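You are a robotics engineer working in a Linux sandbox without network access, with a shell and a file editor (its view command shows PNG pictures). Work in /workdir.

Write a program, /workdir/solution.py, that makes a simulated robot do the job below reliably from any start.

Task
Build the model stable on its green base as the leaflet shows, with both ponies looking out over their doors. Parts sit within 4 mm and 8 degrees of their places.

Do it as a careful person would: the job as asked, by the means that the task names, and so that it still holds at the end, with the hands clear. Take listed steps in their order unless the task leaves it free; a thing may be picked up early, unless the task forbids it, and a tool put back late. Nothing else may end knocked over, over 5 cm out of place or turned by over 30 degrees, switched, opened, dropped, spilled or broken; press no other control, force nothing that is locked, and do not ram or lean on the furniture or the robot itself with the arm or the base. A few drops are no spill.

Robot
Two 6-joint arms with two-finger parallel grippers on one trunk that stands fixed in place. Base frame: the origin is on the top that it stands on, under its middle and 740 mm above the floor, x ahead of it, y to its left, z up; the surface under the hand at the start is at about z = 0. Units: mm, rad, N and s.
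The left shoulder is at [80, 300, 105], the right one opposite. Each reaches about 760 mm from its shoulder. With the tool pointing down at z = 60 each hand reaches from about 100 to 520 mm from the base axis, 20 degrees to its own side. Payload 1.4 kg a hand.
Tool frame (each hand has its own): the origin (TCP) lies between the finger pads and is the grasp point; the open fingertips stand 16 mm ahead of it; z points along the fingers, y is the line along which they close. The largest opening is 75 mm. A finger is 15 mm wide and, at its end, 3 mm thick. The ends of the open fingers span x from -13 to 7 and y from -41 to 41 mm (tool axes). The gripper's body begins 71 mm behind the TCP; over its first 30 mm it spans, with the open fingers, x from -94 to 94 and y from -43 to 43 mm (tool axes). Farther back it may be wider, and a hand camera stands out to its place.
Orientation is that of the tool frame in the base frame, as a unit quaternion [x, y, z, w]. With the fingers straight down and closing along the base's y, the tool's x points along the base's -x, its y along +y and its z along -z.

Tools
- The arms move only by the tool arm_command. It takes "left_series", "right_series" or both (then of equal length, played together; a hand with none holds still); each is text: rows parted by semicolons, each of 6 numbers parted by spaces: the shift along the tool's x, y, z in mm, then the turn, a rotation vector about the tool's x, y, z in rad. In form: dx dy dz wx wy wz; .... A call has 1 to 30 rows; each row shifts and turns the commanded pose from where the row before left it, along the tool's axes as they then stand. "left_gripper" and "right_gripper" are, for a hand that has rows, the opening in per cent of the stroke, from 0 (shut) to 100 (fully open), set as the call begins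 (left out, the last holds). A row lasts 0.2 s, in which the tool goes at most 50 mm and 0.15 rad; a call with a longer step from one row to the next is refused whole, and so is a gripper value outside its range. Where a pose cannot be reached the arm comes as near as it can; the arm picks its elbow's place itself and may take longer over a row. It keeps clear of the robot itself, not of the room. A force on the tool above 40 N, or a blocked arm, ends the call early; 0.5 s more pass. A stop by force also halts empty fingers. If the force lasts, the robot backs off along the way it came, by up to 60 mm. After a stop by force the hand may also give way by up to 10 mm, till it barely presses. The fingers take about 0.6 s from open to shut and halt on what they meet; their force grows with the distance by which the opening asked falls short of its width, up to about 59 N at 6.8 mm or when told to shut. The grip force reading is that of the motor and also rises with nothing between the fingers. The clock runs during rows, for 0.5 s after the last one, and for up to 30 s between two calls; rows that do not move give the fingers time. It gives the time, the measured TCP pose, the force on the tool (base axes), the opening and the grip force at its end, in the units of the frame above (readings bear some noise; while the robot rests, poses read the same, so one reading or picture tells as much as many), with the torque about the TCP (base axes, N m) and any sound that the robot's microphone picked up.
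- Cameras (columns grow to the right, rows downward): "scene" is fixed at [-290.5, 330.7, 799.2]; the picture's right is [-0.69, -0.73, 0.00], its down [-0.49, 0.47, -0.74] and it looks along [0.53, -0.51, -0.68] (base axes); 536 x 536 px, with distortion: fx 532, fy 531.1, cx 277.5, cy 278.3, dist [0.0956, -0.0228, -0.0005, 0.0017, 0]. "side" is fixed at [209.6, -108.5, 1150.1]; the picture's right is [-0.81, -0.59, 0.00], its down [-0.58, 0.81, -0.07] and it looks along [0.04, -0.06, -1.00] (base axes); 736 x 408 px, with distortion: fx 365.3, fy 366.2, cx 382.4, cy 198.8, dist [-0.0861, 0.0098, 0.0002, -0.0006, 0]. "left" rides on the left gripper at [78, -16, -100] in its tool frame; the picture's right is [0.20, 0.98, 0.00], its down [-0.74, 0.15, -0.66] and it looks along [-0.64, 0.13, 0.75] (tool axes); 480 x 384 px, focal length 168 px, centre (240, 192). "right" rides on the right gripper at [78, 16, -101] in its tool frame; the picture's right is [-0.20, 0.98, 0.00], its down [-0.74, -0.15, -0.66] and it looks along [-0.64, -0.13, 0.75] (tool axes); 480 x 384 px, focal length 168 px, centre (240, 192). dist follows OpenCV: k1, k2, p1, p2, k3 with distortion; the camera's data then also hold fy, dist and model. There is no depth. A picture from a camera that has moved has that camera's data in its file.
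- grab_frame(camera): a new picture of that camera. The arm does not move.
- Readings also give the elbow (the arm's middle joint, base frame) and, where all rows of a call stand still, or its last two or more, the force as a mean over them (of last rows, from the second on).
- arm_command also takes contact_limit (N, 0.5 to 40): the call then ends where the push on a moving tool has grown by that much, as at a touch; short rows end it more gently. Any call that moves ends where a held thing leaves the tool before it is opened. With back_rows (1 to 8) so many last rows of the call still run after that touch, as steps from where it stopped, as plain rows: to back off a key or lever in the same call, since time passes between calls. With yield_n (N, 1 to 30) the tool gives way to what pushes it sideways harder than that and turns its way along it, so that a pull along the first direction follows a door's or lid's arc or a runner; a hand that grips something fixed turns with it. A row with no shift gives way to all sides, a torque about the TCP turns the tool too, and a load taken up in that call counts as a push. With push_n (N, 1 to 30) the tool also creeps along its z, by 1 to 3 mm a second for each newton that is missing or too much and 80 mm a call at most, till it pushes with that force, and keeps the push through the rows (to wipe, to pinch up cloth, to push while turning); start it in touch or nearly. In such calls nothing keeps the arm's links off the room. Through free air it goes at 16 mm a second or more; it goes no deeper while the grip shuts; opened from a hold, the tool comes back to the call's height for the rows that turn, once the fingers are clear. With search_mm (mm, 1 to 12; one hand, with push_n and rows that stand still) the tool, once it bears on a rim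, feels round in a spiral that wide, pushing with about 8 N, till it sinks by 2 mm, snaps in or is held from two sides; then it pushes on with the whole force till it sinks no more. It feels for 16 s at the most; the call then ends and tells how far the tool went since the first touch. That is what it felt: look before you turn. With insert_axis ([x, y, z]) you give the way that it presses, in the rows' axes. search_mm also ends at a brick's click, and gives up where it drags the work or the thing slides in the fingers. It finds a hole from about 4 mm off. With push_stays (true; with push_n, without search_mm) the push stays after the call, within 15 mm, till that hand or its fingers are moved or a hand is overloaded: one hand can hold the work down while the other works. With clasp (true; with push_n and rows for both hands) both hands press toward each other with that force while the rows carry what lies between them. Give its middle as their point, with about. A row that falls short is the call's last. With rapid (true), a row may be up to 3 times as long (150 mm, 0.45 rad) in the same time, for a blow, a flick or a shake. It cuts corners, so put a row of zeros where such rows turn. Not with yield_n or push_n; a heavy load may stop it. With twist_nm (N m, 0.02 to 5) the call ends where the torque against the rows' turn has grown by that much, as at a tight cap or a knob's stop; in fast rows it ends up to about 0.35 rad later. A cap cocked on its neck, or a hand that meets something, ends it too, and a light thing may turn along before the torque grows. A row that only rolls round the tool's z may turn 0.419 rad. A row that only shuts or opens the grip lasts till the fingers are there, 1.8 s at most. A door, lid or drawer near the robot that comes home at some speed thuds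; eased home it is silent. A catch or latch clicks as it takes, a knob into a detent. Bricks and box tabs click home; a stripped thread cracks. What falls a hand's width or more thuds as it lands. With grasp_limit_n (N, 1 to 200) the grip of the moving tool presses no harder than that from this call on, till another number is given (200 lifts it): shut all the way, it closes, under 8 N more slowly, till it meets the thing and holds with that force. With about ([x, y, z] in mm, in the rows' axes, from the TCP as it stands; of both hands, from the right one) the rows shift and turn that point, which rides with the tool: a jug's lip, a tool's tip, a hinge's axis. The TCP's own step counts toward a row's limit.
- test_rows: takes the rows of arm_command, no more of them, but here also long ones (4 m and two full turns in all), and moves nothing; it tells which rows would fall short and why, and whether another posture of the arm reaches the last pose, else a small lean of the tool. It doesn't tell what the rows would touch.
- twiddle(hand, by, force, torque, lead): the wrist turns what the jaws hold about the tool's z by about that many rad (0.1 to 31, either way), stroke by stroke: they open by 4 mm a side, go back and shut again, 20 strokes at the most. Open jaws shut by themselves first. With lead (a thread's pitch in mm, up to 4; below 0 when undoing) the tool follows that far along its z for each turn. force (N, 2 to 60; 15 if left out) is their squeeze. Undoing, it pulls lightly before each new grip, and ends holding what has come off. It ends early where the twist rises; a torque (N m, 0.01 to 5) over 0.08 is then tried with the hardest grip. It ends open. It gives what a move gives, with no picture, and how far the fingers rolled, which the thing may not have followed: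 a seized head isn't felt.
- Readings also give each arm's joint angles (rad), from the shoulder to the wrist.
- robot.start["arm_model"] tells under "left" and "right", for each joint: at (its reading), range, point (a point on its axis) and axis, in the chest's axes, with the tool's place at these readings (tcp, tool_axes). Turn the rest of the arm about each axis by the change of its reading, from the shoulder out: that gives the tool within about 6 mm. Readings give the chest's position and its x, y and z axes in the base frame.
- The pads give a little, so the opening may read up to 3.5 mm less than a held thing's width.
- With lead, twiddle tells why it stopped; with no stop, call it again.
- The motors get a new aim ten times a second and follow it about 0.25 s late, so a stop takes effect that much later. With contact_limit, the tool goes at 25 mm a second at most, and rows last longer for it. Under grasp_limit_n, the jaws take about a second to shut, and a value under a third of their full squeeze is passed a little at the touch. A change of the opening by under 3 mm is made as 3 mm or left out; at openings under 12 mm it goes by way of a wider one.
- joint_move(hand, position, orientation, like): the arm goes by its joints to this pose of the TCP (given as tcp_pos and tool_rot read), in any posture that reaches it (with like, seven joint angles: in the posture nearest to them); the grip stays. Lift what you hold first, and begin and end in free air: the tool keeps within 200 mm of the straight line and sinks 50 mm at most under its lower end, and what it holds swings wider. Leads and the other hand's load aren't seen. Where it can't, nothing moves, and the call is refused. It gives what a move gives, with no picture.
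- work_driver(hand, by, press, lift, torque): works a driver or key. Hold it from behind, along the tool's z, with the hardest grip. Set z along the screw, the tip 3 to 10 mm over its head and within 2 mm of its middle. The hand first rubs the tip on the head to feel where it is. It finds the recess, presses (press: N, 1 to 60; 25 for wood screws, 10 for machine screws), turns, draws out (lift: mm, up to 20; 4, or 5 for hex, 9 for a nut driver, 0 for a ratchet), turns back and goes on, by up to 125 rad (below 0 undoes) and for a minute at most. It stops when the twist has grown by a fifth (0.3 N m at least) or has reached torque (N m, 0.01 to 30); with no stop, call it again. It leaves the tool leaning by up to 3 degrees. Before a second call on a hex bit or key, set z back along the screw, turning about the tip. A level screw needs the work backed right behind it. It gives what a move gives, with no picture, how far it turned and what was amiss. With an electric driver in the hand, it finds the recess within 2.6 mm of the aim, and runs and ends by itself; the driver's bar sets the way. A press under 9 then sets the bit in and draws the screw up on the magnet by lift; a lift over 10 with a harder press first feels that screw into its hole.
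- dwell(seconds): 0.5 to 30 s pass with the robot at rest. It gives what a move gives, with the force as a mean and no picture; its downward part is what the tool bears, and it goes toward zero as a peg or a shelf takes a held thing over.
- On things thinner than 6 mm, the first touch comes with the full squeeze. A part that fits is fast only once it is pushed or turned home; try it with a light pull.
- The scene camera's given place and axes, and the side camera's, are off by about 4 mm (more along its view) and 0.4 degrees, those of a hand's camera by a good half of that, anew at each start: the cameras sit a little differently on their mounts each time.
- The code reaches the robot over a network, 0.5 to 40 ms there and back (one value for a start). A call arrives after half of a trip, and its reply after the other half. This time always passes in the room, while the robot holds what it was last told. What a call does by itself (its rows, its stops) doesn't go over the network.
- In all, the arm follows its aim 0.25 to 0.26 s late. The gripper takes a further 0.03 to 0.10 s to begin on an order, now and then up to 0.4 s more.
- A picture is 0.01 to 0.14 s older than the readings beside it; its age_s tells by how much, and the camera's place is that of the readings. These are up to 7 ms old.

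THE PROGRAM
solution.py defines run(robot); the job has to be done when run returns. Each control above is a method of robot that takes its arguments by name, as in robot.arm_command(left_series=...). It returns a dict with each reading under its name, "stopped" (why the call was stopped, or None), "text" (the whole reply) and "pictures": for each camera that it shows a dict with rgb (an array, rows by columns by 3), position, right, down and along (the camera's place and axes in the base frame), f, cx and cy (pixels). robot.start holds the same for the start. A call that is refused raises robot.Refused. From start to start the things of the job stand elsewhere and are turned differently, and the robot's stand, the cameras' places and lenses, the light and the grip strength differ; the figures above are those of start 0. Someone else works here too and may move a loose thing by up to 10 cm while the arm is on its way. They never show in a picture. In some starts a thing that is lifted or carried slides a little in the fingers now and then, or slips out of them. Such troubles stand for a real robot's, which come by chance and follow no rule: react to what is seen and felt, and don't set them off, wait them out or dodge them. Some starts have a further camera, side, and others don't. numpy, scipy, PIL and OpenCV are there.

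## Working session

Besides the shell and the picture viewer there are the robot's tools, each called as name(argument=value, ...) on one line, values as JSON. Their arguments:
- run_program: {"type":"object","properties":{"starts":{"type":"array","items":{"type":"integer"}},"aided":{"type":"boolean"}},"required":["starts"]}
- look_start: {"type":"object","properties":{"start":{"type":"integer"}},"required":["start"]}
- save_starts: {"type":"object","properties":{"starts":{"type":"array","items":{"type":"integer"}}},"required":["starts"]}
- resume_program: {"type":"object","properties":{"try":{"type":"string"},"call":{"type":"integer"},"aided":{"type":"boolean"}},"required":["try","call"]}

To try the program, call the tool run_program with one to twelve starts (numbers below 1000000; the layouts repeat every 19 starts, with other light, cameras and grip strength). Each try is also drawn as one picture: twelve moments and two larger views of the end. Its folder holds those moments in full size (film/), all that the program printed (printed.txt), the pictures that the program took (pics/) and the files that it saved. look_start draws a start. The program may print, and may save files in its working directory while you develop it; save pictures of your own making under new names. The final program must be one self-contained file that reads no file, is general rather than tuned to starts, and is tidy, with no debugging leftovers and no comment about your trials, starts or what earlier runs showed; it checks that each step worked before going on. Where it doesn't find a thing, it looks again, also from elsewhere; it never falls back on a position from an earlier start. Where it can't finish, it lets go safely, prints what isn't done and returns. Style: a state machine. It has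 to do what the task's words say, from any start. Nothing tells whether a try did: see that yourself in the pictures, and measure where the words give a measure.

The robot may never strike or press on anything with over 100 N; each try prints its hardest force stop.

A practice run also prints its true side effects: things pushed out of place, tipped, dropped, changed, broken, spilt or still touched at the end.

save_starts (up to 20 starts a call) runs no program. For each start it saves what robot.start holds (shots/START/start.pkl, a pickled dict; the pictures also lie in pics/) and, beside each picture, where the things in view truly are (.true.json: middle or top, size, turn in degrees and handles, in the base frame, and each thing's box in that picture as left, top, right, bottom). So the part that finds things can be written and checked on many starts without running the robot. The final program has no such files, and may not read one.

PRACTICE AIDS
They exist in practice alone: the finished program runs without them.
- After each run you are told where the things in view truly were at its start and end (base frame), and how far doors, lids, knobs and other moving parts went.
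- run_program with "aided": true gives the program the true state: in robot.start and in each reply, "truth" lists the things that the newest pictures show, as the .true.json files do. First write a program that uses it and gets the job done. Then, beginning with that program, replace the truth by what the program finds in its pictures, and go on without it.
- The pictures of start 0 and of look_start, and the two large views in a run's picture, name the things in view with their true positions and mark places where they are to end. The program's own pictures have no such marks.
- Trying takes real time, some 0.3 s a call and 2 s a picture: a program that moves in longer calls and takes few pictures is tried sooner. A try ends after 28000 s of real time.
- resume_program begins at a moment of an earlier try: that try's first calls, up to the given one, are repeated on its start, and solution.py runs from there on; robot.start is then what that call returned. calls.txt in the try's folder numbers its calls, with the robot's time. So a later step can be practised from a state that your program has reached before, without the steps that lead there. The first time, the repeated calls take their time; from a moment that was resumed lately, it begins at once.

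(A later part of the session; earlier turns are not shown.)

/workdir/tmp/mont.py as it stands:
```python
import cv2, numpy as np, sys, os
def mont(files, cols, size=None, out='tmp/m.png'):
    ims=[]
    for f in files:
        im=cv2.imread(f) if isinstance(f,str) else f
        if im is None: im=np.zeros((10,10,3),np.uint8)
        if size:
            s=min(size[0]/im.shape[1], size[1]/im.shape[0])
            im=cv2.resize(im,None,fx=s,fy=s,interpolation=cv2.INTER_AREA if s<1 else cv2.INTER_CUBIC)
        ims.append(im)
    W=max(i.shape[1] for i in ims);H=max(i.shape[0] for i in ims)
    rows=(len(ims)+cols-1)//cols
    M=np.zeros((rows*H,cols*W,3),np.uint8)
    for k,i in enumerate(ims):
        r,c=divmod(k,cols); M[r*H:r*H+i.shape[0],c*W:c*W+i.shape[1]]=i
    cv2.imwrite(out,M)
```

```bash
cd /workdir; cat src/50_arm.py src/60_room.py
```

```text
# ---------------------------------------------------------------- driving an arm

class Trouble(Exception):
    """A step did not work out."""


FULL_OPENING = 75.0
RELEASE = 4.0  # How far each finger opens to let go.


def read_pose(reply, side):
    return pose(Rotation.from_quat(reply[side + "_tool_rot"]).as_matrix(), reply[side + "_tcp_pos"])


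def read_angles(reply, side):
    angles, sign = reply[side + "_joint angles"], -SIDES[side]
    return np.array([sign * angles[0], angles[1], angles[3], angles[4], sign * (angles[5] - np.pi / 2), sign * angles[6]])


class Arm:
    """One arm with its gripper and camera. Goals are true poses; it allows for the readings' errors and for friction."""
    STICK = 0.002
    STIFFNESS = np.array([80, 80, 80, 10, 10, 10]) * 1e3

    def __init__(self, room, side, reply):
        self.room, self.side, estimate = room, side, room.estimate
        self.tool = estimate.add(Tool(side), Tool.SPREAD)
        self.camera = estimate.add(Frame("camera", self.tool, camera_mount(side)), (2, 2, 3, 0.005, 0.005, 0.005))
        self.fingers = [estimate.add(Frame("finger", self.tool, np.eye(4), finger_shape(sign)), np.zeros(6))
                        for sign in (1, -1)]
        self.rest = self.station(200, 200, 15, 60)
        self.limbs = self.parked_limbs = self.limbs_at(solve(self.tool.shoulder, self.rest))
        self.friction, self.bias = np.array([5.0, 7.0, 6.0, 9.0, 9.0, 8.0]) * 1e-3, np.zeros(6)
        self.commanded, self.command = read_pose(reply, side), read_angles(reply, side)
        self.opening, self.held, self.held_width = FULL_OPENING, None, 0.0
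        self.read(reply)

    def read(self, reply):
        self.room.estimate.joints_read(self.tool, read_angles(reply, self.side))
        self.opening = reply[self.side + "_opening"]
        width = self.opening if self.held is None else max(self.opening, self.held_width)
        for finger, sign in zip(self.fingers, (1, -1)):
            finger.local = shift(y=sign * width / 2)
        self.limbs = self.limbs_at(self.posture)

    def limbs_at(self, posture):
        frames = links(self.tool.shoulder, posture)
        return [Frame("limb", None, frames[k], shape) for k, shape in LIMBS.items()]

    @property
    def posture(self):
        return self.tool.true_angles(self.tool.angles)

    def balls(self, loaded=True):
        """The balls that ride with the tool."""
        balls = hand_balls(self.side, self.opening)
        if self.held is not None and loaded:
            balls = np.vstack([balls, moved_balls(self.held.local, outline_balls(self.held.shape))])
        return balls

    def send(self, commands, **options):
        """Commands these joint angles, one row each (more where a step is too long)."""
        poses = [forward(SHOULDERS[self.side], q) for q in commands]
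        poses = [T for A, B in zip([self.commanded] + poses, poses) for T in line(A, B, 48, 0.145)]
        for first in range(0, len(poses), 30):
            batch = poses[first:first + 30]
            rows = [untwist(inverse(A) @ B) for A, B in zip([self.commanded] + batch, batch)]
            series = ";".join(" ".join(f"{value:.6f}" for value in row) for row in rows)
            reply = self.room.call("arm_command", **{self.side + "_series": series}, **options)
            self.commanded = batch[-1]
            if reply["stopped"] or "out of reach" in reply["text"]:
                self.commanded, self.command = read_pose(reply, self.side), self.tool.angles
                return reply
        self.command = commands[-1]
        return reply

    def follow(self, postures, free=True, **options):
        """Moves through these true postures, leading each joint by its friction. Free moves teach that friction."""
        reached, command = self.tool.angles.copy(), self.command.copy()
        direction, commands = np.zeros(6), []
        for posture in postures:
            goal = self.tool.read_angles(posture)
            moves = abs(goal - reached) > self.STICK
            direction[moves], reached[moves] = np.sign(goal - reached)[moves], goal[moves]
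            command = np.where(direction == 0, command, reached + self.bias + direction * self.friction)
            commands.append(np.clip(command, JOINT_LOW + 0.005, JOINT_HIGH - 0.005))
        reply = self.send(commands, **options)
        if free and not reply["stopped"]:
            short = np.clip(reached - self.tool.angles, -0.012, 0.012) * abs(direction)
            self.bias = np.clip(self.bias + 0.35 * short, -0.03, 0.03)
            self.friction = np.clip(self.friction + 0.12 * short * direction, 0.002, 0.025)
        return reply

    def postures(self, poses):
        postures = [solve(self.tool.shoulder, T) for T in poses]
        if any(q is None for q in postures):
            raise Trouble(f"the {self.side} hand cannot reach that")
        return postures

    def slide(self, *goals, step=12.0, start=None, **options):
        """Moves in straight lines through these poses, by this many mm a row; from start, to keep up a push."""
        corners = [self.tool.world if start is None else start, *goals]
        poses = [T for A, B in itertools.pairwise(corners) for T in line(A, B, step, step / 200)]
        return self.follow(self.postures(poses), **options)

    def pressing(self, T, point, force):
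        """The goal to give so that the hand, if it is stopped at a pose, presses with a force at a point."""
        q = self.postures([T])[0]
        torques = np.r_[force, np.cross(point, force)] @ joint_motions(self.tool.shoulder, q)
        return forward(self.tool.shoulder, np.clip(q + torques / self.STIFFNESS, JOINT_LOW + 0.01, JOINT_HIGH - 0.01))

    def relax(self):
        """Takes the strain off whatever the hand is touching."""
        self.send([self.tool.angles + self.bias])

    def withdraw(self):
        """Leaves a tight spot in a straight line."""
        space, hand = self.room.space(self, self.held), self.balls()
        there = way_out(self.tool.shoulder, self.tool.world, hand, space)
        if there is not None and apart(there, self.tool.world)[0] > 1:
            self.slide(there, step=8)

    def travel(self, goal):
        """Moves to a pose by a way that keeps clear of everything."""
        self.withdraw()
        space, hand = self.room.space(self, self.held), self.balls()
        way = None
        for margin in (30.0, 20.0, 12.0):
            way = way or find_way(self.posture, self.postures([goal])[0],
                                  lambda q: space.gap(arm_balls(self.tool.shoulder, q, hand)), self.room.estimate.random, margin)
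        if way is None:
            raise Trouble(f"the {self.side} hand finds no way")
        lengths = np.r_[0, np.cumsum(joint_distance(np.array(way[1:]), np.array(way[:-1])) + 1e-6)]
        gone, postures = 0.0, []
        while gone < lengths[-1]:
            q = np.array([np.interp(gone, lengths, column) for column in np.transpose(way)])
            postures.append(q)
            gone += np.clip(min(0.7 * space.gap(arm_balls(self.tool.shoulder, q, hand)), 10 + 0.6 * gone,
                                10 + 0.4 * (lengths[-1] - gone)), 8, 45)
        self.follow(postures[1:] + [way[-1]])

    def grip(self, width, **options):
        """Sets the fingers to this opening, or shuts them."""
        return self.send([self.command] * 3, **{self.side + "_gripper": 100 * width / FULL_OPENING}, **options)

    def look(self, subject=None, doubt=0.0):
        """Takes a picture and fits what is known to it."""
        return self.room.observe(self.room.shoot(self, subject, doubt))

    def station(self, reach, height, tilt, bearing):
        """A pose of the hand at a bearing from its shoulder, in degrees outward."""
        return (shift(*SHOULDERS[self.side][:2]) @ rot_z(bearing * DEG * SIDES[self.side]) @ shift(reach, 0, height)
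                @ rot_y(np.pi - tilt * DEG))

    def park(self):
        if apart(self.rest, self.tool.world)[0] > 30:
            self.travel(self.rest)

    def viewpoints(self, point):
        """Poses well above the parts from which the camera has a good view of a point, the best first."""
        way, found = point - self.tool.shoulder, []
        space, hand = self.room.space(self, self.held), self.balls()
        for turn, tilt, height, back in itertools.product((0, -0.5, 0.5), (0, 12, 24, 36, 48), (160, 190, 230, 280),
                                                          (-30, 0, 30, 60, 100, 150, 220)):
            T = flat(*point[:2], np.arctan2(way[1], way[0]) + turn, height) @ shift(-back) @ rot_y(np.pi - tilt * DEG)
            q, seen = solve(self.tool.shoulder, T, 0.08), apply(inverse(T @ self.camera.local), point)
            if q is not None and seen[2] > 50:
                found.append((norm(seen) / 100 + ((seen[1] / seen[2] + 0.35) / 0.4) ** 2 + abs(turn), T, q))
        for _, T, q in sorted(found, key=lambda entry: entry[0]):
            if space.gap(arm_balls(self.tool.shoulder, q, hand)) > 25:
                yield T
# ---------------------------------------------------------------- the room

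class Shot:
    """A picture with the readings of its moment, and the loose thing that it is about, if any."""

    def __init__(self, arm, view, reply, subject=None):
        self.arm, self.view, self.reply, self.subject, self.fitted = arm, view, reply, subject, False

    def evidence(self):
        return colour_evidence(self.view)


class Room:
    """The robot, the kit and what is known of where they are."""
    ON_TABLE = np.array([1, 1, 0, 0, 0, 0.012])
    SIGHT = 650.0

    def __init__(self, robot):
        self.robot, self.reply, self.estimate = robot, robot.start, Estimate()
        self.arms = [Arm(self, side, robot.start) for side in SIDES]
        self.table = Frame("table", None, np.eye(4), Shape().box((-100, -1500, -20), (700, 1500, 0), "table").done())
        self.trunk = Frame("trunk", None, np.eye(4), trunk_shape())
        self.base, self.leaflet, self.roof, self.trough = map(Thing, (BASE, LEAFLET, ROOF, TROUGH))
        self.post_rack, self.panel_rack, *self.ponies = map(Thing, (POST_RACK, PANEL_RACK, *PONIES))
        depth = RACK_TOP - RACK_FLOOR
        self.rack_seats = [Seat(POST, self.post_rack, shift(x, 0, RACK_FLOOR), depth) for x in POST_HOLES]
        self.rack_seats += [Seat(VANE, self.post_rack, flat(VANE_HOLE, 0, np.pi / 2, RACK_FLOOR), depth)]
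        self.rack_seats += [Seat(kind, self.panel_rack, shift(0, y, RACK_FLOOR), depth)
                            for kind, y in zip([WALL] * 4 + [DIVIDER] + [DOOR] * 2, PANEL_SLOTS)]
        self.loose = [self.base, self.panel_rack, self.roof, self.post_rack, self.leaflet, self.trough, *self.ponies]
        self.things = self.loose + [Thing(seat.kind, seat) for seat in self.rack_seats]
        self.steps = stable_seats(self.base, self.roof)
        for thing in self.things:
            self.estimate.add(thing, np.zeros(6) if thing in self.loose else (0.4, 0.4, 0, 0.005, 0.001, 0.005))
        self.lost = set(self.loose)

    def call(self, control, **arguments):
        reply = getattr(self.robot, control)(**arguments)
        if control != "grab_frame":
            self.reply = reply
            self.read(reply)
        return reply

    def read(self, reply):
        for arm in self.arms:
            arm.read(reply)

    def known(self):
        return [thing for thing in self.things if self.lost.isdisjoint(thing.chain())]

    def family(self, thing):
        """A thing with all that stands on it."""
        return [other for other in self.things if thing in other.chain()]

    def stand(self, thing, world, doubt):
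        """Takes a thing to stand on the table below this pose, give or take so many mm."""
        self.estimate.put(thing, None, flat(*world[:2, 3], heading(world)), doubt * self.ON_TABLE)

    def occupant(self, seat):
        return next((thing for thing in self.things if thing.seat is seat), None)

    def nearest_arm(self, frame):
        return min(self.arms, key=lambda arm: norm(arm.tool.shoulder - frame.world[:3, 3]))

    def robot_parts(self, arm):
        """What of the robot may be in this arm's way or sight."""
        return [self.trunk] + [limb for other in self.arms if other is not arm for limb in other.limbs]

    def space(self, arm, *without, alone=False, table=True):
        """What an arm has to keep clear of; if alone, with the other arm parked."""
        frames = [self.trunk] + [thing for thing in self.known() if thing not in without]
        solids = [(frame.world @ T, half) for frame in frames for T, half in frame.shape.solids]
        for other in self.arms:
            if arm and other is not arm:
                solids += [(limb.world @ T, half + (35 if alone else 10))
                           for limb in (other.parked_limbs if alone else other.limbs) for T, half in limb.shape.solids]
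        return Space(solids + [TABLE_SOLID] * table)

    def shoot(self, arm, subject=None, doubt=0.0):
        """Takes a picture; its subject may have been nudged by so many mm since the last one."""
        if subject:
            subject = subject.chain()[-1]
            self.estimate.loosen(subject, doubt * self.ON_TABLE)
        return Shot(arm, View(self.call("grab_frame", camera=arm.side)["pictures"][arm.side]), self.reply, subject)

    def observe(self, shot):
        """Fits all that is known to a picture. Tells for each thing how much outline should show and how much does."""
        arm = shot.arm
        self.read(shot.reply)
        near = [thing for thing in self.known() if apart(thing.world, arm.camera.world)[0] < self.SIGHT]
        others, before = [self.table, arm.limbs[-1]] + self.robot_parts(arm), self.estimate.remember()
        if shot.subject in (self.base, self.post_rack, self.panel_rack):
            others += [thing for thing in near if thing.chain()[-1] not in (shot.subject, arm.tool)]
            near = [thing for thing in near if thing not in others]
        support = self.estimate.observe(shot.view, arm.camera, near + arm.fingers, others)
        expected, found = np.sum([(0, 0)] + [support[thing] for thing in near], 0)
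        misfits = [thing for thing in near if support[thing][1] < 0.45 * support[thing][0]]
        shot.fitted = found > 20 + 0.4 * expected
        if not shot.fitted:
            self.estimate.recall(before)
        elif sum(support[thing][1] for thing in misfits) > 5:
            self.estimate.recall(before)
            self.estimate.observe(shot.view, arm.camera, [thing for thing in near if thing not in misfits] + arm.fingers,
                                  others + misfits)
        return support

    def refit(self, shot, thing, spread, own_axes=True):
        """Fits a picture both as if a thing had stayed and as if it had shifted, and keeps what it bears out.
        Tells the share of the thing's outline that is found."""
        def share():
            support = self.observe(shot)
            expected, found = np.sum([support.get(member, (0, 0)) for member in self.family(thing)], 0)
            return shot.fitted * found / (expected + 5)

        before = self.estimate.remember()
        stayed, after = share(), self.estimate.remember()
        self.estimate.recall(before)
        self.estimate.loosen(thing, spread, own_axes)
        shifted = share()
        self.note("refit", thing, stayed, shifted)
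        if shifted < stayed + 0.08:
            self.estimate.recall(after)
        return max(stayed, shifted)

    def searches(self, thing, shots):
        """A search for a lost thing, with all that stands on it, in each picture."""
        random, searches = self.estimate.random, {}
        looks = Looks([(member.shape, inverse(thing.world) @ member.world) for member in self.family(thing)],
                      shots[0].view, random)
        for shot in shots:
            self.read(shot.reply)
            arm, back = shot.arm, inverse(shot.arm.camera.world)
            known = self.known() + arm.fingers + [arm.limbs[-1]] + self.robot_parts(arm)
            unexplained = over_table(shot.view, arm.camera.world)
            unexplained &= ~covered(shot.view, [(frame.shape, back @ frame.world) for frame in known])
            searches[shot] = Search(shot.view, arm.camera.world, shot.evidence * unexplained, looks, random)
        return searches

    def try_place(self, thing, place, searches):
        """Fits a thing to its best pictures from a first guess. Tells how well they bear it out, and what is then known."""
        before, outline, colour = self.estimate.remember(), np.zeros(2), 0.0
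        self.stand(thing, flat(*place), 10)
        scores = {shot: search.scores(place[None])[0] for shot, search in searches.items()}
        for shot in sorted(scores, key=scores.get, reverse=True)[:3]:
            if scores[shot] > 0.1 * max(scores.values()):
                support = self.observe(shot)
                outline += np.sum([support.get(member, (0, 0)) for member in self.family(thing)], 0)
        for shot, search in searches.items():
            self.read(shot.reply)
            colour += search.score(self.family(thing), shot.arm.camera.world)
        place, after = np.array([*thing.world[:2, 3], heading(thing.world)]), self.estimate.remember()
        merit = np.clip(outline[1] / (outline[0] + 10) - 0.25, 0, 0.2 if thing in self.ponies else 1) * colour
        self.estimate.recall(before)
        return merit, place, after

    def find(self, thing, shots):
        """Seeks a lost thing in these pictures by its colours, and takes the place at which its outline fits best."""
        searches = self.searches(thing, shots)
        guesses = np.vstack([best_places([search], search.guesses(2000), 3) for search in searches.values()])[:, 1:]
        guesses = np.vstack([guesses, guesses + (0, 0, np.pi)])
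        if thing is self.leaflet:
            guesses = guesses[np.cos(guesses[:, 2]) > 0.5]
        places = best_places(list(searches.values()), guesses, 6)
        places = places[places[:, 0] > 0.3 * places[:, 0].max(initial=0), 1:]
        self.lost.remove(thing)
        trials = [self.try_place(thing, place, searches) for place in places[:4]]
        if trials:
            trials.append(self.try_place(thing, max(trials, key=lambda trial: trial[0])[1] + (0, 0, np.pi), searches))
        merit, _, memory = max(trials, key=lambda trial: trial[0], default=(0, None, None))
        if merit > 0:
            self.estimate.recall(memory)
        else:
            self.lost.add(thing)
        self.read(self.reply)
        return merit > 0
```

```bash
cd /workdir; cat src/70_plan.py src/80_handling.py src/90_job.py
```

```text
# ---------------------------------------------------------------- choosing arms, grips and resting places

class Move:
    """One arm takes a thing by a grip and sets it into a seat, turned about the vertical by some angle."""

    def __init__(self, arm, thing, grip, seat, turn, cost):
        self.arm, self.thing, self.grip, self.seat, self.turn, self.cost = arm, thing, grip, seat, turn, cost


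class Planner:
    """Plans for one thing in the room as it is now."""
    RELAY_COST = 4.0

    def __init__(self, room, thing):
        self.room, self.thing, self.kind = room, thing, thing.kind
        self.spaces = {arm: room.space(arm, *room.family(thing), alone=True) for arm in room.arms}

    def awkwardness(self, arm, grip, room_to_open, poses):
        """Grows as the hand nears a joint's limit or an obstacle with the thing at these poses."""
        hand, cost = hand_balls(arm.side, grip.width + 2 * room_to_open), 0.0
        for T in poses:
            q = solve(arm.tool.shoulder, T @ grip.pose, 0.04)
            if q is None:
                return np.inf
            gaps = self.spaces[arm].gaps(arm_balls(arm.tool.shoulder, q, hand))
            fingers, rest = gaps[:2 * len(FINGER_BALLS)].min(), gaps[2 * len(FINGER_BALLS):].min()
            if fingers < 1 or rest < 4:
                return np.inf
            cost = max(cost, 0.12 / slack(q) + 4 / fingers + 8 / rest)
        return cost

    def taking(self, arm, grip, world, depth):
        return self.awkwardness(arm, grip, self.kind.room, [world, shift(z=depth + 8) @ world])

    def setting(self, arm, grip, world, depth):
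        far = norm(world[:2, 3] - arm.tool.shoulder[:2]) / 400
        lifts = [depth + (6 if depth > 50 else 14), depth / 2, 0]
        return far ** 2 + self.awkwardness(arm, grip, RELEASE, [shift(z=z) @ world for z in lifts])

    def way_in(self, arm, grip, world, room_to_open):
        """The pose from which the open hand can go straight to a grip on the thing at this pose, or None."""
        space = self.spaces[arm].with_solids([(world @ T, half) for T, half in self.thing.shape.solids])
        return way_out(arm.tool.shoulder, world @ grip.pose, hand_balls(arm.side, grip.width + 2 * room_to_open), space)

    def best_move(self, arms, world, depth, seat, limit=np.inf):
        """The best move from a pose into a seat, or None."""
        moves, turns = [], 2 * np.pi * np.arange(self.kind.turns) / self.kind.turns
        for arm, grip in itertools.product(arms, self.kind.grips):
            cost = grip.cost + self.taking(arm, grip, world, depth)
            if cost < limit:
                moves += [Move(arm, self.thing, grip, seat, turn,
                               cost + self.setting(arm, grip, seat.world @ rot_z(turn), seat.depth)) for turn in turns]
        for move in sorted(moves, key=lambda move: move.cost):
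            if (move.cost < limit and self.way_in(move.arm, move.grip, world, self.kind.room) is not None
                    and self.way_in(move.arm, move.grip, seat.world @ rot_z(move.turn), RELEASE) is not None):
                return move
        return None

    def resting_places(self, seat):
        """Free seats of the racks and, for what can stand there, free places on the table within both arms' reach."""
        room, random = self.room, self.room.estimate.random
        taken = [thing.seat for thing in room.things]
        places = [other for other in room.rack_seats if other.kind.grips is self.kind.grips or
                  {other.kind, self.kind} <= {WALL, DIVIDER, DOOR}]
        places = [Seat(self.kind, other.parent, other.local, other.depth) for other in places
                  if not any(mine and mine.local is other.local for mine in taken)]
        if self.kind is VANE:
            hole = next(other for other in room.rack_seats if other.kind is VANE)
            places = [Seat(VANE, hole.parent, hole.local @ rot_z(a * DEG), hole.depth) for a in range(0, 360, 15)]
        if self.kind in (ROOF, TROUGH, *PONIES):
            balls, space, count = outline_balls(self.thing.shape), room.space(None, self.thing, table=False), 0
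            for _ in range(600):
                part = random.random()
                spot = part * self.thing.world[:2, 3] + (1 - part) * seat.world[:2, 3] + random.normal(size=2) * 80
                world = flat(*spot, random.uniform(-np.pi, np.pi))
                if count < 30 and 150 < spot[0] < 500 and space.gap(moved_balls(world, balls)) > 20:
                    places.append(Seat(self.kind, None, world, 0))
                    count += 1
        return places

    def next_move(self, seat):
        """The move that brings the thing into a seat, or else to a place from which it can be brought there."""
        arms, thing = self.room.arms, self.thing
        depth = thing.seat.depth if thing.seat else 0
        best = self.best_move(arms, thing.world, depth, seat)
        limit = np.inf if best is None else best.cost - self.RELAY_COST
        if limit > 4:
            for place in self.resting_places(seat):
                second = self.best_move(arms, place.world, place.depth, seat, limit)
                first = second and self.best_move(arms, thing.world, depth, place, 2 * (limit - second.cost))
                if first:
                    best, limit = first, second.cost + first.cost / 2
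        return best


def building_ease(room, arm, base):
    """How far from their limits the joints can stay when the tall panels are fed into a base at this pose."""
    grips = [grip for grip in WALL_GRIPS if grip.cost < 0.3]

    def ease(seat, grip):
        postures = [solve(arm.tool.shoulder, base @ shift(z=z) @ seat.local @ grip.pose, -1) for z in (0, seat.depth + 6)]
        return -1 if any(q is None for q in postures) else min(map(slack, postures))

    return min(max(ease(seat, grip) for grip in grips) for step in room.steps for seat in step if seat.kind in (WALL, DIVIDER))


def base_move(room):
    """The move that slides the base to where one arm can build on it with ease, or None if it is as well left alone."""
    base, planner, random = room.base, Planner(room, room.base), room.estimate.random
    arm = room.nearest_arm(base)
    balls, space = outline_balls(base.shape), room.space(None, *room.family(base), table=False)
    least = min(10, space.gap(moved_balls(base.world, balls)) - 1)

    def cost(world):
        distance, angle = apart(base.world, world)
        crowding = 12 / max(space.gap(moved_balls(world, balls)), 1)
        return 25 * max(0, 0.2 - building_ease(room, arm, world)) + distance / 150 + angle / 3 + crowding

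    best, limit = None, cost(base.world) - 0.3
    for turn in range(1500):
        centre, width = (best.seat.world, 0.2) if best and turn > 700 else (base.world, 1.0)
        step = random.uniform(-1, 1, 3) * (150, 150, 1) * width * random.random() ** 0.5
        world = shift(*step[:2]) @ centre @ rot_z(step[2])
        way = line(base.world, world, 15, 0.1)
        if all(space.gap(moved_balls(T, balls)) > least for T in way[::-1]) and cost(world) < limit:
            grips = [grip for grip in BASE.grips if planner.awkwardness(arm, grip, BASE.room, [base.world] + way) < 4
                     and all(planner.way_in(arm, grip, T, BASE.room) is not None for T in (base.world, world))]
            if grips:
                best = Move(arm, base, min(grips, key=lambda grip: grip.cost), Seat(BASE, None, world, 0), 0, 0)
                limit = cost(world)
    return best
# ---------------------------------------------------------------- handling parts

def survey(room):
    """Looks over the table with both hands' cameras and seeks what is lost."""
    shots = []
    for arm in room.arms:
        if arm.held is None:
            if arm.tool.world[2, 3] < 150 and not room.known():
                reach, bearing = norm((arm.tool.world[:3, 3] - arm.tool.shoulder)[:2]), arm.posture[0] * SIDES[arm.side] / DEG
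                arm.slide(arm.station(reach, 180, 15, bearing), arm.station(200, 185, 9, bearing), step=20)
                arm.grip(30)
            for reach, height, tilt, bearings in ((200, 185, 9, (-45, -5, 35, 72)), (220, 268, 28, (-40, 10, 60))):
                for bearing in bearings:
                    arm.travel(arm.station(reach, height, tilt, bearing))
                    shots.append(room.shoot(arm))
        arm.park()
    for thing in room.loose * 2:
        if thing in room.lost and room.find(thing, shots) and thing in (room.panel_rack, room.roof, room.leaflet):
            for shot in shots:
                room.observe(shot)
    for shot in shots:
        room.observe(shot)
    room.read(room.reply)


def take(arm, thing, grip):
    """Goes to a thing with open fingers, looking as it goes, and shuts them on it."""
    room, kind = arm.room, thing.kind
    arm.grip(grip.width + 2 * kind.room)
    entry = Planner(room, thing).way_in(arm, grip, thing.world, kind.room)
    if entry is None:
        raise Trouble(f"there is no way to the {thing.name}")
    back = entry[:3, 3] - (thing.world @ grip.pose)[:3, 3]
    arm.travel(entry)
    arm.look(thing, 1.5)
    for part in (1, 0.5, 0):
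        arm.slide(pose(p=part * back) @ thing.world @ grip.pose, step=8)
        arm.look(thing, 0.3)
        room.note("take", thing, inverse(thing.world @ grip.pose) @ pose(p=-part * back) @ arm.tool.world)
    offset = untwist(inverse(arm.tool.world) @ thing.world @ grip.pose) * (1, 0, 1, 0, 1, 0)
    arm.grip(0, grasp_limit_n=kind.force)
    arm.send([arm.command] * 3)
    room.note("opening %.1f" % arm.opening)
    if abs(arm.opening - grip.width + 1) > 3:
        raise Trouble(f"the fingers missed the {thing.name}")
    return twist(offset) @ inverse(grip.pose)


def pick_up(arm, thing, grip):
    """Takes a thing and draws it out of its seat."""
    room, depth = arm.room, thing.seat.depth if thing.seat else 0
    out, source = pose(p=(depth + 10) * (thing.seat or thing).world[:3, 2]), thing.parent
    in_hand = take(arm, thing, grip)
    room.estimate.put(thing, arm.tool, in_hand, (1, 0.4, 1, 0.015, 0.02, 0.015), own_axes=False)
    arm.held, arm.held_width, thing.seat = thing, grip.width, None
    arm.slide(out @ arm.tool.world, step=5, free=False)
    support = arm.look(source, 1)
    room.note("in hand", thing, thing.local @ grip.pose, *support[thing], "opening %.1f" % arm.opening)


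def check_hold(arm, subject=None):
    """Makes sure that the thing is still in the fingers, and looks whether it has slid there."""
    room, thing = arm.room, arm.held
    if arm.opening < arm.held_width - 3.5:
        raise Trouble(f"the {thing.name} slipped out of the fingers")
    room.refit(room.shoot(arm, subject, 2), thing, (4, 0.2, 4, 0.005, 0.08, 0.005), own_axes=False)
    room.note("hold", thing.local)


def slide_base(move):
    """Drags the base over the table, pulling the farther the more it lags."""
    arm, base, goal, room = move.arm, move.thing, move.seat.world, move.arm.room
    take(arm, base, move.grip)
    aim = arm.tool.world
    for _ in range(3):
        held, start, aim = inverse(arm.tool.world) @ base.world, aim, goal @ inverse(base.world) @ aim
        arm.slide(aim, start=start, step=6, free=False)
        room.stand(base, arm.tool.world @ held, 4)
        arm.look(base)
        room.note("drag", base, inverse(goal) @ base.world)
        distance, angle = apart(base.world, goal)
        if distance < 5 and angle < 2 * DEG:
            break
    arm.relax()
    arm.grip(move.grip.width + 2 * RELEASE)
    arm.withdraw()
    arm.look(base, 3)


def let_go(arm, seat, turn):
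    """Opens the fingers, which leaves the thing in a seat."""
    room, thing = arm.room, arm.held
    arm.relax()
    arm.grip(arm.held_width + 2 * RELEASE)
    arm.held = None
    if seat.parent is None:
        room.stand(thing, thing.world, 2)
    else:
        thing.seat = seat
        room.estimate.put(thing, seat.parent, seat.local, (1, 1, 1, 0.02, 0.02, 0.02))
    arm.withdraw()
    support = arm.look(thing, 1)
    room.note("left", thing, inverse(seat.world) @ thing.world, *support[thing])
    if seat.parent is not None and thing.kind is not ROOF:
        room.estimate.put(thing, seat.parent, seat.local, (0.3, 0.3, 0.1, 0.003, 0.003, 0.01))


class Insertion:
    """Sets the held thing into a seat. It is tipped so that one corner dips in first, that corner is pushed into
    the seat's corner, and there the thing is righted while it goes down."""
    HOVER, PUSH, ATTEMPTS = 5.0, 0.6, 10

    def __init__(self, arm, seat, turn):
        self.arm, self.room, self.thing, self.seat, self.turn = arm, arm.room, arm.held, seat, turn
        foot = self.thing.kind.foot
        self.foot = foot.half * (seat.depth > 0)
        self.square = self.foot.all()
        self.inset, self.dip, self.tips, self.sense = foot.inset, foot.dip, foot.tips, foot.sense
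        self.posts = [self.room.occupant(socket) for socket in seat.between]
        options = [np.array(signs) * (self.foot > 0) for signs in itertools.product((1, -1), repeat=2)]
        self.signs = min(options, key=self.awkwardness)

    def awkwardness(self, signs):
        self.signs, arm = signs, self.arm
        postures = [solve(arm.tool.shoulder, self.hand(self.inset, z), 0.03) for z in (-self.dip, self.HOVER + 5)]
        if any(q is None for q in postures):
            return np.inf
        gap = self.room.space(arm, self.thing).gap(arm_balls(arm.tool.shoulder, postures[0], arm.balls(loaded=False)))
        nearside = self.rim[:3, :2] @ signs @ self.hand(0, 0)[:3, 0]
        return 0.12 / min(map(slack, postures)) + 6 / max(gap, 0.1) + 0.3 * nearside

    @property
    def rim(self):
        """The thing's pose when its foot is level with the rim, or with the tops of the posts."""
        if self.posts:
            return span(*(apply(post.world, POST_HEIGHT * UP) for post in self.posts)) @ rot_z(self.turn)
        return self.seat.world @ rot_z(self.turn) @ shift(z=self.seat.depth)

    @property
    def corner(self):
        return np.r_[self.signs * self.foot, 0]

    def hand(self, inset, height, tipped=1.0):
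        """The tool's pose with the low corner that far inside its place and that high over the rim."""
        about_y, about_x = tipped * self.tips * self.signs * (1, -1)
        tip = about(self.corner, twist((0, 0, 0, about_x, about_y, 0)))
        return self.rim @ shift(*(-inset * self.sense * self.signs), height) @ tip @ inverse(self.thing.local)

    def measure(self, label, look=True):
        """Looks how far the low corner is inside its place along x and y, how high it is, and how far the other end
        is off to the side."""
        if look:
            self.arm.look(self.seat.parent, 0.5)
        relative = inverse(self.rim) @ self.thing.world
        miss = (apply(relative, self.corner) - self.corner) * np.r_[np.where(self.signs == 0, 1, -self.sense * self.signs), 1]
        miss = np.r_[miss, apply(relative, -self.corner)[1] + self.corner[1]]
        self.room.note(label, miss, untwist(relative)[3:] / DEG)
        return miss

    def aim(self):
        """Brings the low corner over its way in."""
        for _ in range(5):
            self.arm.slide(self.hand(self.inset, self.HOVER), step=4)
            x, y, z, aside = self.measure("hover")
            x, y = (x, y) - self.inset * abs(self.signs)
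            if self.square:
                good = max(abs(x), abs(y)) < 2
            else:
                good = max(abs(x) / (1 + abs(self.signs[0])), abs(y), abs(aside)) < 0.8 or not self.seat.depth
            if good and abs(z - self.HOVER) < 2.5:
                break

    def cornered(self, height, tipped=1.0):
        """The goal that keeps the low corner pushed into the seat's corner."""
        if not self.square:
            return self.hand(-2.5, height, tipped)
        force = self.rim[:3, :2] @ self.signs * self.sense * self.PUSH
        return self.arm.pressing(self.hand(0, height, tipped), apply(self.rim, self.corner), force)

    def enter(self):
        """Tries to get the foot in and tells whether it is."""
        arm, depth = self.arm, self.seat.depth
        arm.slide(last := self.hand(self.inset, -self.dip), step=3, free=False)
        if self.signs.any():
            self.measure("dip")
            arm.slide(self.hand(0, -self.dip), last := self.cornered(-self.dip), step=2, free=False)
            x, y, z, _ = self.measure("push")
            if self.square and min(x, y) < -4 + self.sense:
                self.dip += 1.2
                return False
            if z > 0.5:
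                return False
        deep = min(depth + 2.5, 10)
        arm.slide(self.cornered(-min(self.dip + 3 * self.square + 1, deep)), self.cornered(-deep, 0), step=3, start=last, free=False)
        x, y, z, aside = self.measure("righted")
        middle = (inverse(self.rim) @ self.thing.world)[2, 3]
        if depth < 6:
            return middle < -1.2 and max(abs(x), abs(y), abs(aside)) < 0.8 - 0.6 * middle
        return max(z, 2 * middle - z) < -4

    def lower(self):
        """Takes the thing down to the seat's floor."""
        self.posts, depth = [], self.seat.depth
        for height in [*np.arange(-40, -depth, -35), -depth - 1]:
            self.arm.slide(self.hand(0, height, 0), step=5, free=False)
            if self.measure("lower")[2] > height + 6:
                raise Trouble(f"the {self.thing.name} sticks")

    def run(self):
        arm, room = self.arm, self.room
        room.note("signs", self.signs)
        arm.travel(self.hand(self.inset, self.HOVER + (5 if self.posts else 15)))
        for _ in range(self.ATTEMPTS):
            for post in self.posts:
                room.estimate.loosen(post, (0, 0, 0, 0.008, 0.008, 0))
            if self.seat.parent is room.roof:
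                room.estimate.loosen(room.roof, (1, 1, 0.5, 0.005, 0.005, 0.005))
            check_hold(arm, self.seat.parent)
            self.aim()
            if not self.seat.depth or self.enter():
                return self.lower()
            room.note("RETRY")
            height = self.measure("failed", look=False)[2]
            arm.slide(shift(z=self.HOVER + 2 - min(height, 0)) @ arm.tool.world, step=4, free=False)
        raise Trouble(f"the {self.thing.name} does not go in")
# ---------------------------------------------------------------- the job

class Job:
    """The state machine. Each state is a method that does one step and returns the next state, or None at the end."""

    def __init__(self, robot):
        self.room = Room(robot)
        self.goal = self.move = None

    def run(self, state):
        while state:
            state = state()

    def survey(self):
        survey(self.room)
        return self.arrange

    def arrange(self):
        room = self.room
        self.inspect(room.base)
        move = base_move(room)
        if move:
            slide_base(move)
        return self.choose

    def use(self, arm):
        for other in self.room.arms:
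            if other is not arm:
                other.park()
        return arm

    def inspect(self, thing, arm=None):
        room = self.room
        arm = self.use(arm or room.nearest_arm(thing))
        arm.travel(next(arm.viewpoints(apply(thing.world, thing.shape.corners.mean(0)))))
        support = arm.look(thing, 3)
        room.note("inspect", thing, *support[thing])

    def choose(self):
        room = self.room
        shoulder, taken = room.nearest_arm(room.base).tool.shoulder, [thing.seat for thing in room.things]
        free = next((free for step in room.steps if (free := [seat for seat in step if seat not in taken])), None)
        if free is None:
            return self.finish
        self.goal = max(free, key=lambda seat: norm(seat.world[:3, 3] - shoulder))
        spare = [thing for thing in room.things if thing.kind is self.goal.kind and room.base not in thing.chain()]
        thing = min(spare, key=lambda thing: norm(thing.world[:3, 3] - shoulder))
        self.inspect(thing)
        self.move = move = Planner(room, thing).next_move(self.goal)
        room.note("=====", thing, self.goal.local[:2, 3], move.arm.side, move.seat is self.goal, inverse(move.grip.pose), move.cost)
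        return self.pick

    def pick(self):
        pick_up(self.use(self.move.arm), self.move.thing, self.move.grip)
        return self.place

    def place(self):
        move = self.move
        Insertion(move.arm, move.seat, move.turn).run()
        let_go(move.arm, move.seat, move.turn)
        return self.choose

    def finish(self):
        self.use(None)


def run(robot):
    job = Job(robot)
    job.run(job.survey)
```

```bash
cd /workdir; cat dev/h.py dev/v.py dev/fake.py build.py r
```

```text
# development harness: logging, checkpoints
import sys,os,pickle,time,glob
sys.path.insert(0,'/workdir/dev');sys.path.insert(0,'/workdir/tmp')
from lib import *
import lib
np.set_printoptions(precision=1,suppress=True,linewidth=170)
def d6(T): return untwist(T)*[1,1,1,1/DEG,1/DEG,1/DEG]
def xyh(T): return np.r_[T[:2,3],heading(T)/DEG]
def fmt(a):
    if isinstance(a,Frame): return a.name
    if isinstance(a,np.ndarray) and a.shape==(4,4): return '['+' '.join('%.1f'%v for v in d6(a))+']'
    if isinstance(a,np.ndarray): return '['+' '.join('%.1f'%v for v in a.ravel())+']'
    if isinstance(a,float): return '%.2f'%a
    return str(a)
def note(self,*a):
    with open('log.txt','a') as f: f.write('%d %s\n'%(getattr(self,'calls',0),' '.join(map(fmt,a))))
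Room.note=note
_call=Room.call
def call(self,control,**a):
    r=_call(self,control,**a);self.calls=getattr(self,'calls',0)+1
    if r.get('stopped') or 'out of reach' in r.get('text',''): self.note('STOP',r['stopped'],' '.join(l for l in r['text'].split('\n') if not l.startswith(('left_','right_','time','chest')))[:250])
    t=r.get('text','')
    if control=='grab_frame' and r.get('truth'):
        with open('truth.pkl','ab') as f: pickle.dump((self.calls,r['truth']),f)
    for l in t.split('\n'):
        if 'sound' in l.lower() or 'heard' in l.lower(): self.note('SOUND',l[:150])
    return r
Room.call=call
def dump(R,name,*more):
    rb=R.robot;R.robot=None;pickle.dump((R,)+more,open(name,'wb'));R.robot=rb
_shoot=Room.shoot
def shoot(R,arm,*a):
    shot=_shoot(R,arm,*a);os.makedirs('st',exist_ok=True);dump(R,'st/%04d.pkl'%R.calls,shot.arm,shot.view.rgb.astype('u1'),shot.view.focal,shot.view.centre,shot.subject)
    return shot
Room.shoot=shoot
def look(self,*a):
    R=self.room;shot=R.shoot(self,*a);s=R.observe(shot)
    if not shot.fitted: R.note('UNFITTED')
    return s
Arm.look=look
def refresh(R):
    kinds={k.name:k for k in [BASE,POST,WALL,DIVIDER,DOOR,ROOF,TROUGH,*PONIES,VANE,LEAFLET,POST_RACK,PANEL_RACK]}
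    for t in R.things: t.kind=kinds[t.kind.name];t.shape=t.kind.shape
    for s in R.rack_seats+[t.seat for t in R.things if t.seat]: s.kind=kinds[s.kind.name]
    for old,new in zip(sum(R.steps,[]),sum(stable_seats(R.base,R.roof),[])):
        between=old.between;vars(old).update(vars(new));old.between=between
    return R
def drive(robot,resume=None,until=None):
    """runs the job with a checkpoint before each state; resume=(run dir, call)"""
    if robot.start['time']>0:
        resume=[f for f in glob.glob('/workdir/runs/*_start%s/ck*_%.1f.pkl'%(os.getcwd().split('start')[-1],robot.start['time'])) if os.getcwd() not in f]
        R,job,name=pickle.load(open(sorted(resume)[-1],'rb'));R.robot=robot;refresh(R);state=getattr(job,name)
    else: job=Job(robot);state=job.survey
    def hook(state):
        R=job.room;dump(R,'ck%d_%.1f.pkl'%(getattr(R,'calls',0),R.reply['time']),job,state.__name__);R.note('>',state.__name__)
        if until and until(job,state.__name__): raise SystemExit
    job.hook=hook
    try:
        while state:
            del job.hook;hook(state);job.hook=None
            state=job.step(state) if hasattr(job,'step') else state()
    except SystemExit: pass
    except Exception:
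        import traceback;job.room.note('CRASH',traceback.format_exc()[-700:])
    return job
def placed(job): return sum(job.room.base in t.chain()[1:] for t in job.room.things)
# offline viewing of saved looks
import sys,os
os.environ.setdefault('OPENBLAS_NUM_THREADS','1')
sys.path.insert(0,'/workdir/dev');sys.path.insert(0,'/workdir/tmp')
from h import *
from mont import mont
Room.note=lambda s,*a:print(*map(fmt,a))
def run_dir(r): return r if '/' in str(r) else sorted(glob.glob('/workdir/runs/%s*'%r))[0]
def looks(r): return sorted(int(os.path.basename(f)[:4]) for f in glob.glob(run_dir(r)+'/st/*.pkl'))
def load(r,k,fit=True):
    R,arm,rgb,f,c,*sub=pickle.load(open(run_dir(r)+'/st/%04d.pkl'%k,'rb'))
    shot=Shot(arm,View(dict(rgb=rgb,f=f,cx=c[0]+.5,cy=c[1]+.5)),R.reply,*sub)
    if fit: shot.support=R.observe(shot)
    return R,shot
def overlay(R,shot,sc=2,crop=None,label='',wire=(),dots=True,at=None,size=100):
    arm,view=shot.arm,shot.view;R.read(shot.reply)
    if at is not None:
        u,v=view.project(apply(inverse(arm.camera.world),at));w,h=(size,size) if np.isscalar(size) else size
        crop=(int(np.clip(u-w/2,0,480-w)),int(np.clip(v-h/2,0,384-h)),w,h)
    x,y,w,h=crop or (0,0,480,270)
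    im=cv2.resize(view.rgb[y:y+h,x:x+w,::-1].astype('u1'),None,fx=sc,fy=sc,interpolation=cv2.INTER_CUBIC)
    P=lambda uv:tuple(np.round(((uv-(x,y)+.5)*sc-.5)*8).astype(int).tolist())
    if dots:
      edges=R.estimate.expected_edges(view,arm.camera,R.known()+arm.fingers,[R.table,arm.limbs[-1]]+R.robot_parts(arm))
      if len(edges.item):
        edges.scan(2);off,q=edges.locate(np.zeros(len(edges.item)),1.5)
        for uv,o,g in zip(view.project(edges.points),off,q):
            cv2.circle(im,P(uv),7,(255,0,255) if abs(o)<1 and g>.25 else (255,255,0),-1,cv2.LINE_AA,3)
    for f in wire:
        E=apply(inverse(arm.camera.world)@f.world,f.shape.edges)
        for a,b in E[(E[:,:,2]>10).all(1)]: cv2.line(im,P(view.project(a)),P(view.project(b)),(0,0,255),1,cv2.LINE_AA,3)
    cv2.putText(im,str(label),(5,20),0,.6,(255,0,0),2);return im
def kind(R,k): return [t for t in R.things if t.kind.name==k]
def rectify(shot,T,x0,x1,z0,z1,sc=6,grid=10,label=''):
    """picture on the x-z plane of T"""
    X,Z=np.meshgrid(np.arange(x0,x1,1/sc),np.arange(z1,z0,-1/sc))
    uv=shot.view.project(apply(inverse(shot.arm.camera.world)@T,np.dstack([X,0*X,Z]))).astype('f4')
    im=cv2.remap(shot.view.rgb[...,::-1].astype('u1'),uv,None,cv2.INTER_CUBIC).copy()
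    for x in range(int(np.ceil(x0/grid))*grid,x1,grid):
        for z in range(int(np.ceil(z0/grid))*grid,z1,grid): cv2.drawMarker(im,(int((x-x0)*sc),int((z1-z)*sc)),(255,0,0),0,5)
        cv2.putText(im,str(x),(int((x-x0)*sc)-8,im.shape[0]-3),0,.35,(255,0,0))
    for z in range(int(np.ceil(z0/grid))*grid,z1,grid): cv2.putText(im,str(z),(0,int((z1-z)*sc)+3),0,.35,(255,0,0))
    cv2.putText(im,str(label),(25,15),0,.5,(0,0,255),1);return im
import functools
@functools.cache
def raw(r,k):
    R,arm,rgb,f,c=pickle.load(open(run_dir(r)+'/st/%04d.pkl'%k,'rb'))[:5]
    return arm.side,R.reply,View(dict(rgb=rgb,f=f,cx=c[0]+.5,cy=c[1]+.5))
def replay(R,r,ks):
    for k in ks:
        side,reply,view=raw(r,k);R.reply=reply;shot=Shot(R.arms[side=='right'],view,reply);shot.support=R.observe(shot);shot.k=k
        yield shot
def fit_score(R,shot,thing):
    arm=shot.arm;known=R.known()+arm.fingers
    e=R.estimate.expected_edges(shot.view,arm.camera,known,[R.table,arm.limbs[-1]]);e.scan(3);off,q=e.locate(np.zeros(len(e.item)),2.5)
    m=(e.item==known.index(thing));return np.array([(np.clip(2*q[m],0,1)*np.exp(-off[m]**2/.5)).sum(),m.sum()])
@functools.cache
def truths(r):
    out={};f=open(run_dir(r)+'/truth.pkl','rb')
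    try:
        while True: k,t=pickle.load(f);out[k]=t['things'] if isinstance(t,dict) else t
    except EOFError: return out
NAMES={'stable base':('base',8),'grooved post':('post',58.5),'red wall':('wall',50),'stall divider':('divider',50),'green half door':('door',28),'brown pony':('brown pony',39),'grey pony':('grey pony',39),'toy trough':('trough',10),'stable roof':('roof',35)}
def true_of(r,k,thing):
    c=[t for t in truths(r).get(k,[]) if NAMES.get(t['name'],(t['name'],0))[0]==thing.name]
    if not c: return None
    mid=apply(thing.world,(5.5*('pony' in thing.name),0,NAMES.get(c[0]['name'],(0,0))[1]));t=min(c,key=lambda t:norm(t['centre']-mid))
    return t,mid
def err(r,k,R,thing):
    x=true_of(r,k,thing)
    if x is None: return '-'
    t,mid=x;p=360/thing.kind.turns
    return 'true %s yaw %s tilt %s | est-true %s %.1f'%(t['centre'],t['yaw'],t.get('tilt'),fmt(mid-t['centre']),(heading(thing.world)/DEG-t['yaw']+p/2)%p-p/2)
# kinematic smoke test: perfect sight, joints with a dead band, no contact
import sys,os
os.environ.setdefault('OPENBLAS_NUM_THREADS','1')
sys.path.insert(0,'/workdir/dev')
import h,lib,json,collections
from h import *
from off import fake
L=json.load(open('/workdir/tmp/layouts.json'))
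class Refused(Exception): pass
class Fake:
    Refused=Refused
    def __init__(s,n):
        s.start={k:v for k,v in pickle.load(open('/workdir/shots/%d/start.pkl'%n,'rb')).items() if k!='pictures'}
        s.r=dict(s.start,stopped=None,text='');s.q={a:read_angles(s.r,a) for a in SIDES};s.T={a:read_pose(s.r,a) for a in SIDES};s.rng=np.random.default_rng(n);s.rows=0;s.pics=0;s.worst=[]
    def arm_command(s,**k):
        for a in SIDES:
            if a+'_series' not in k: continue
            op=s.r[a+'_opening'];text='';A=s.job.room.arms[a=='right'];mv=s.job.move
            if a+'_gripper' in k: op=k[a+'_gripper']*.75 or (s.width-1)
            sp=s.job.room.space(A,A.held);hand=A.balls(False)
            for row in k[a+'_series'].split(';'):
                d=np.array(row.split(),float);assert norm(d[:3])<=50 and norm(d[3:])<=.15;s.rows+=1
                s.T[a]=s.T[a]@twist(d);q=solve(SHOULDERS[a],s.T[a])
                if q is None: text='out of reach';continue
                band=.007+.002*s.rng.normal(size=6);e=q-s.q[a];s.q[a]=np.where(abs(e)>band,q-np.sign(e)*band,s.q[a])
                g=sp.gaps(arm_balls(SHOULDERS[a],s.q[a],hand));nf=2*len(FINGER_BALLS)
                if g[nf:].min()<0 or (g[:nf].min()<(0 if op>s.width else -4) and s.width not in (57.6,7.6)): b=arm_balls(SHOULDERS[a],s.q[a],hand)[g.argmin()];s.job.room.note('TOUCH',float(g[:nf].min()),float(g[nf:].min()),b)
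            s.r=fake(s.r,a,s.q[a],op);T=forward(SHOULDERS[a],s.q[a]);s.r[a+'_tcp_pos']=T[:3,3];s.r[a+'_tool_rot']=Rotation.from_matrix(T[:3,:3]).as_quat();s.r['text']=text
        return s.r
    width=0
_m=Insertion.measure
def measure(s,label,look=True):
    m=_m(s,label,look)
    if label in('push','righted'): m[[0,1,3]]=0
    return m
Insertion.measure=measure
def go(n,verbose=False):
    rb=Fake(n);log=[]
    Room.note=lambda s,*a:log.append('%d %s'%(getattr(s,'calls',0),' '.join(map(fmt,a))))
    def shoot(R,arm,*a): rb.pics+=1;return Shot(arm,None,R.reply)
    def observe(R,shot): shot.fitted=True;return collections.defaultdict(lambda:(100,100))
    def find(R,t,shots): t.local=flat(*np.array(L[str(n)][t.name])*[1,1,DEG]);R.lost.discard(t);return True
    Room.shoot,Room.observe,Room.find=shoot,observe,find;h.dump=lambda *a:0
    if not hasattr(lib,'_take'): lib._take=lib.take
    def take(arm,thing,grip,*a): rb.width=grip.width;return lib._take(arm,thing,grip,*a)
    lib.take=take
    for name,f in getattr(h,'FAKE',{}).items(): setattr(lib,name,f)
    job=rb.job=Job(rb);state=job.survey;t0=time.time()
    try:
        while state: state=job.step(state) if hasattr(job,'step') else state()
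    except Exception:
        import traceback;log.append('CRASH '+' '.join(traceback.format_exc()[-330:].replace('^','').replace('~','').split()))
    open('/workdir/tmp/fake%d.txt'%n,'w').write('\n'.join(log))
    bad=[l for l in log if any(w in l for w in ('CRASH','TOUCH','STOP','TROUBLE'))]
    print(n,'placed',placed(job),'calls',job.room.calls,'pics',rb.pics,'rows',rb.rows,'retries',sum('RETRY' in l for l in log),'%.0fs'%(time.time()-t0),len(bad),bad[:2],bad[-1] if len(bad)>2 else '',flush=True)
if __name__=='__main__':
    for n in ([n for n in range(19) if n!=15] if sys.argv[1]=='all' else map(int,sys.argv[1].split(','))): go(n)
import glob
parts=[open(f).read().strip('\n') for f in sorted(glob.glob('/workdir/src/[0-9]*.py'))]
open('/workdir/dev/lib.py','w').write('\n\n\n'.join(parts)+'\n')
#!/bin/bash
cd /workdir; rm -f tmp/m.png; PYTHONPATH=/workdir/dev:/workdir/tmp:$PYTHONPATH OPENBLAS_NUM_THREADS=1 python "$@"
```

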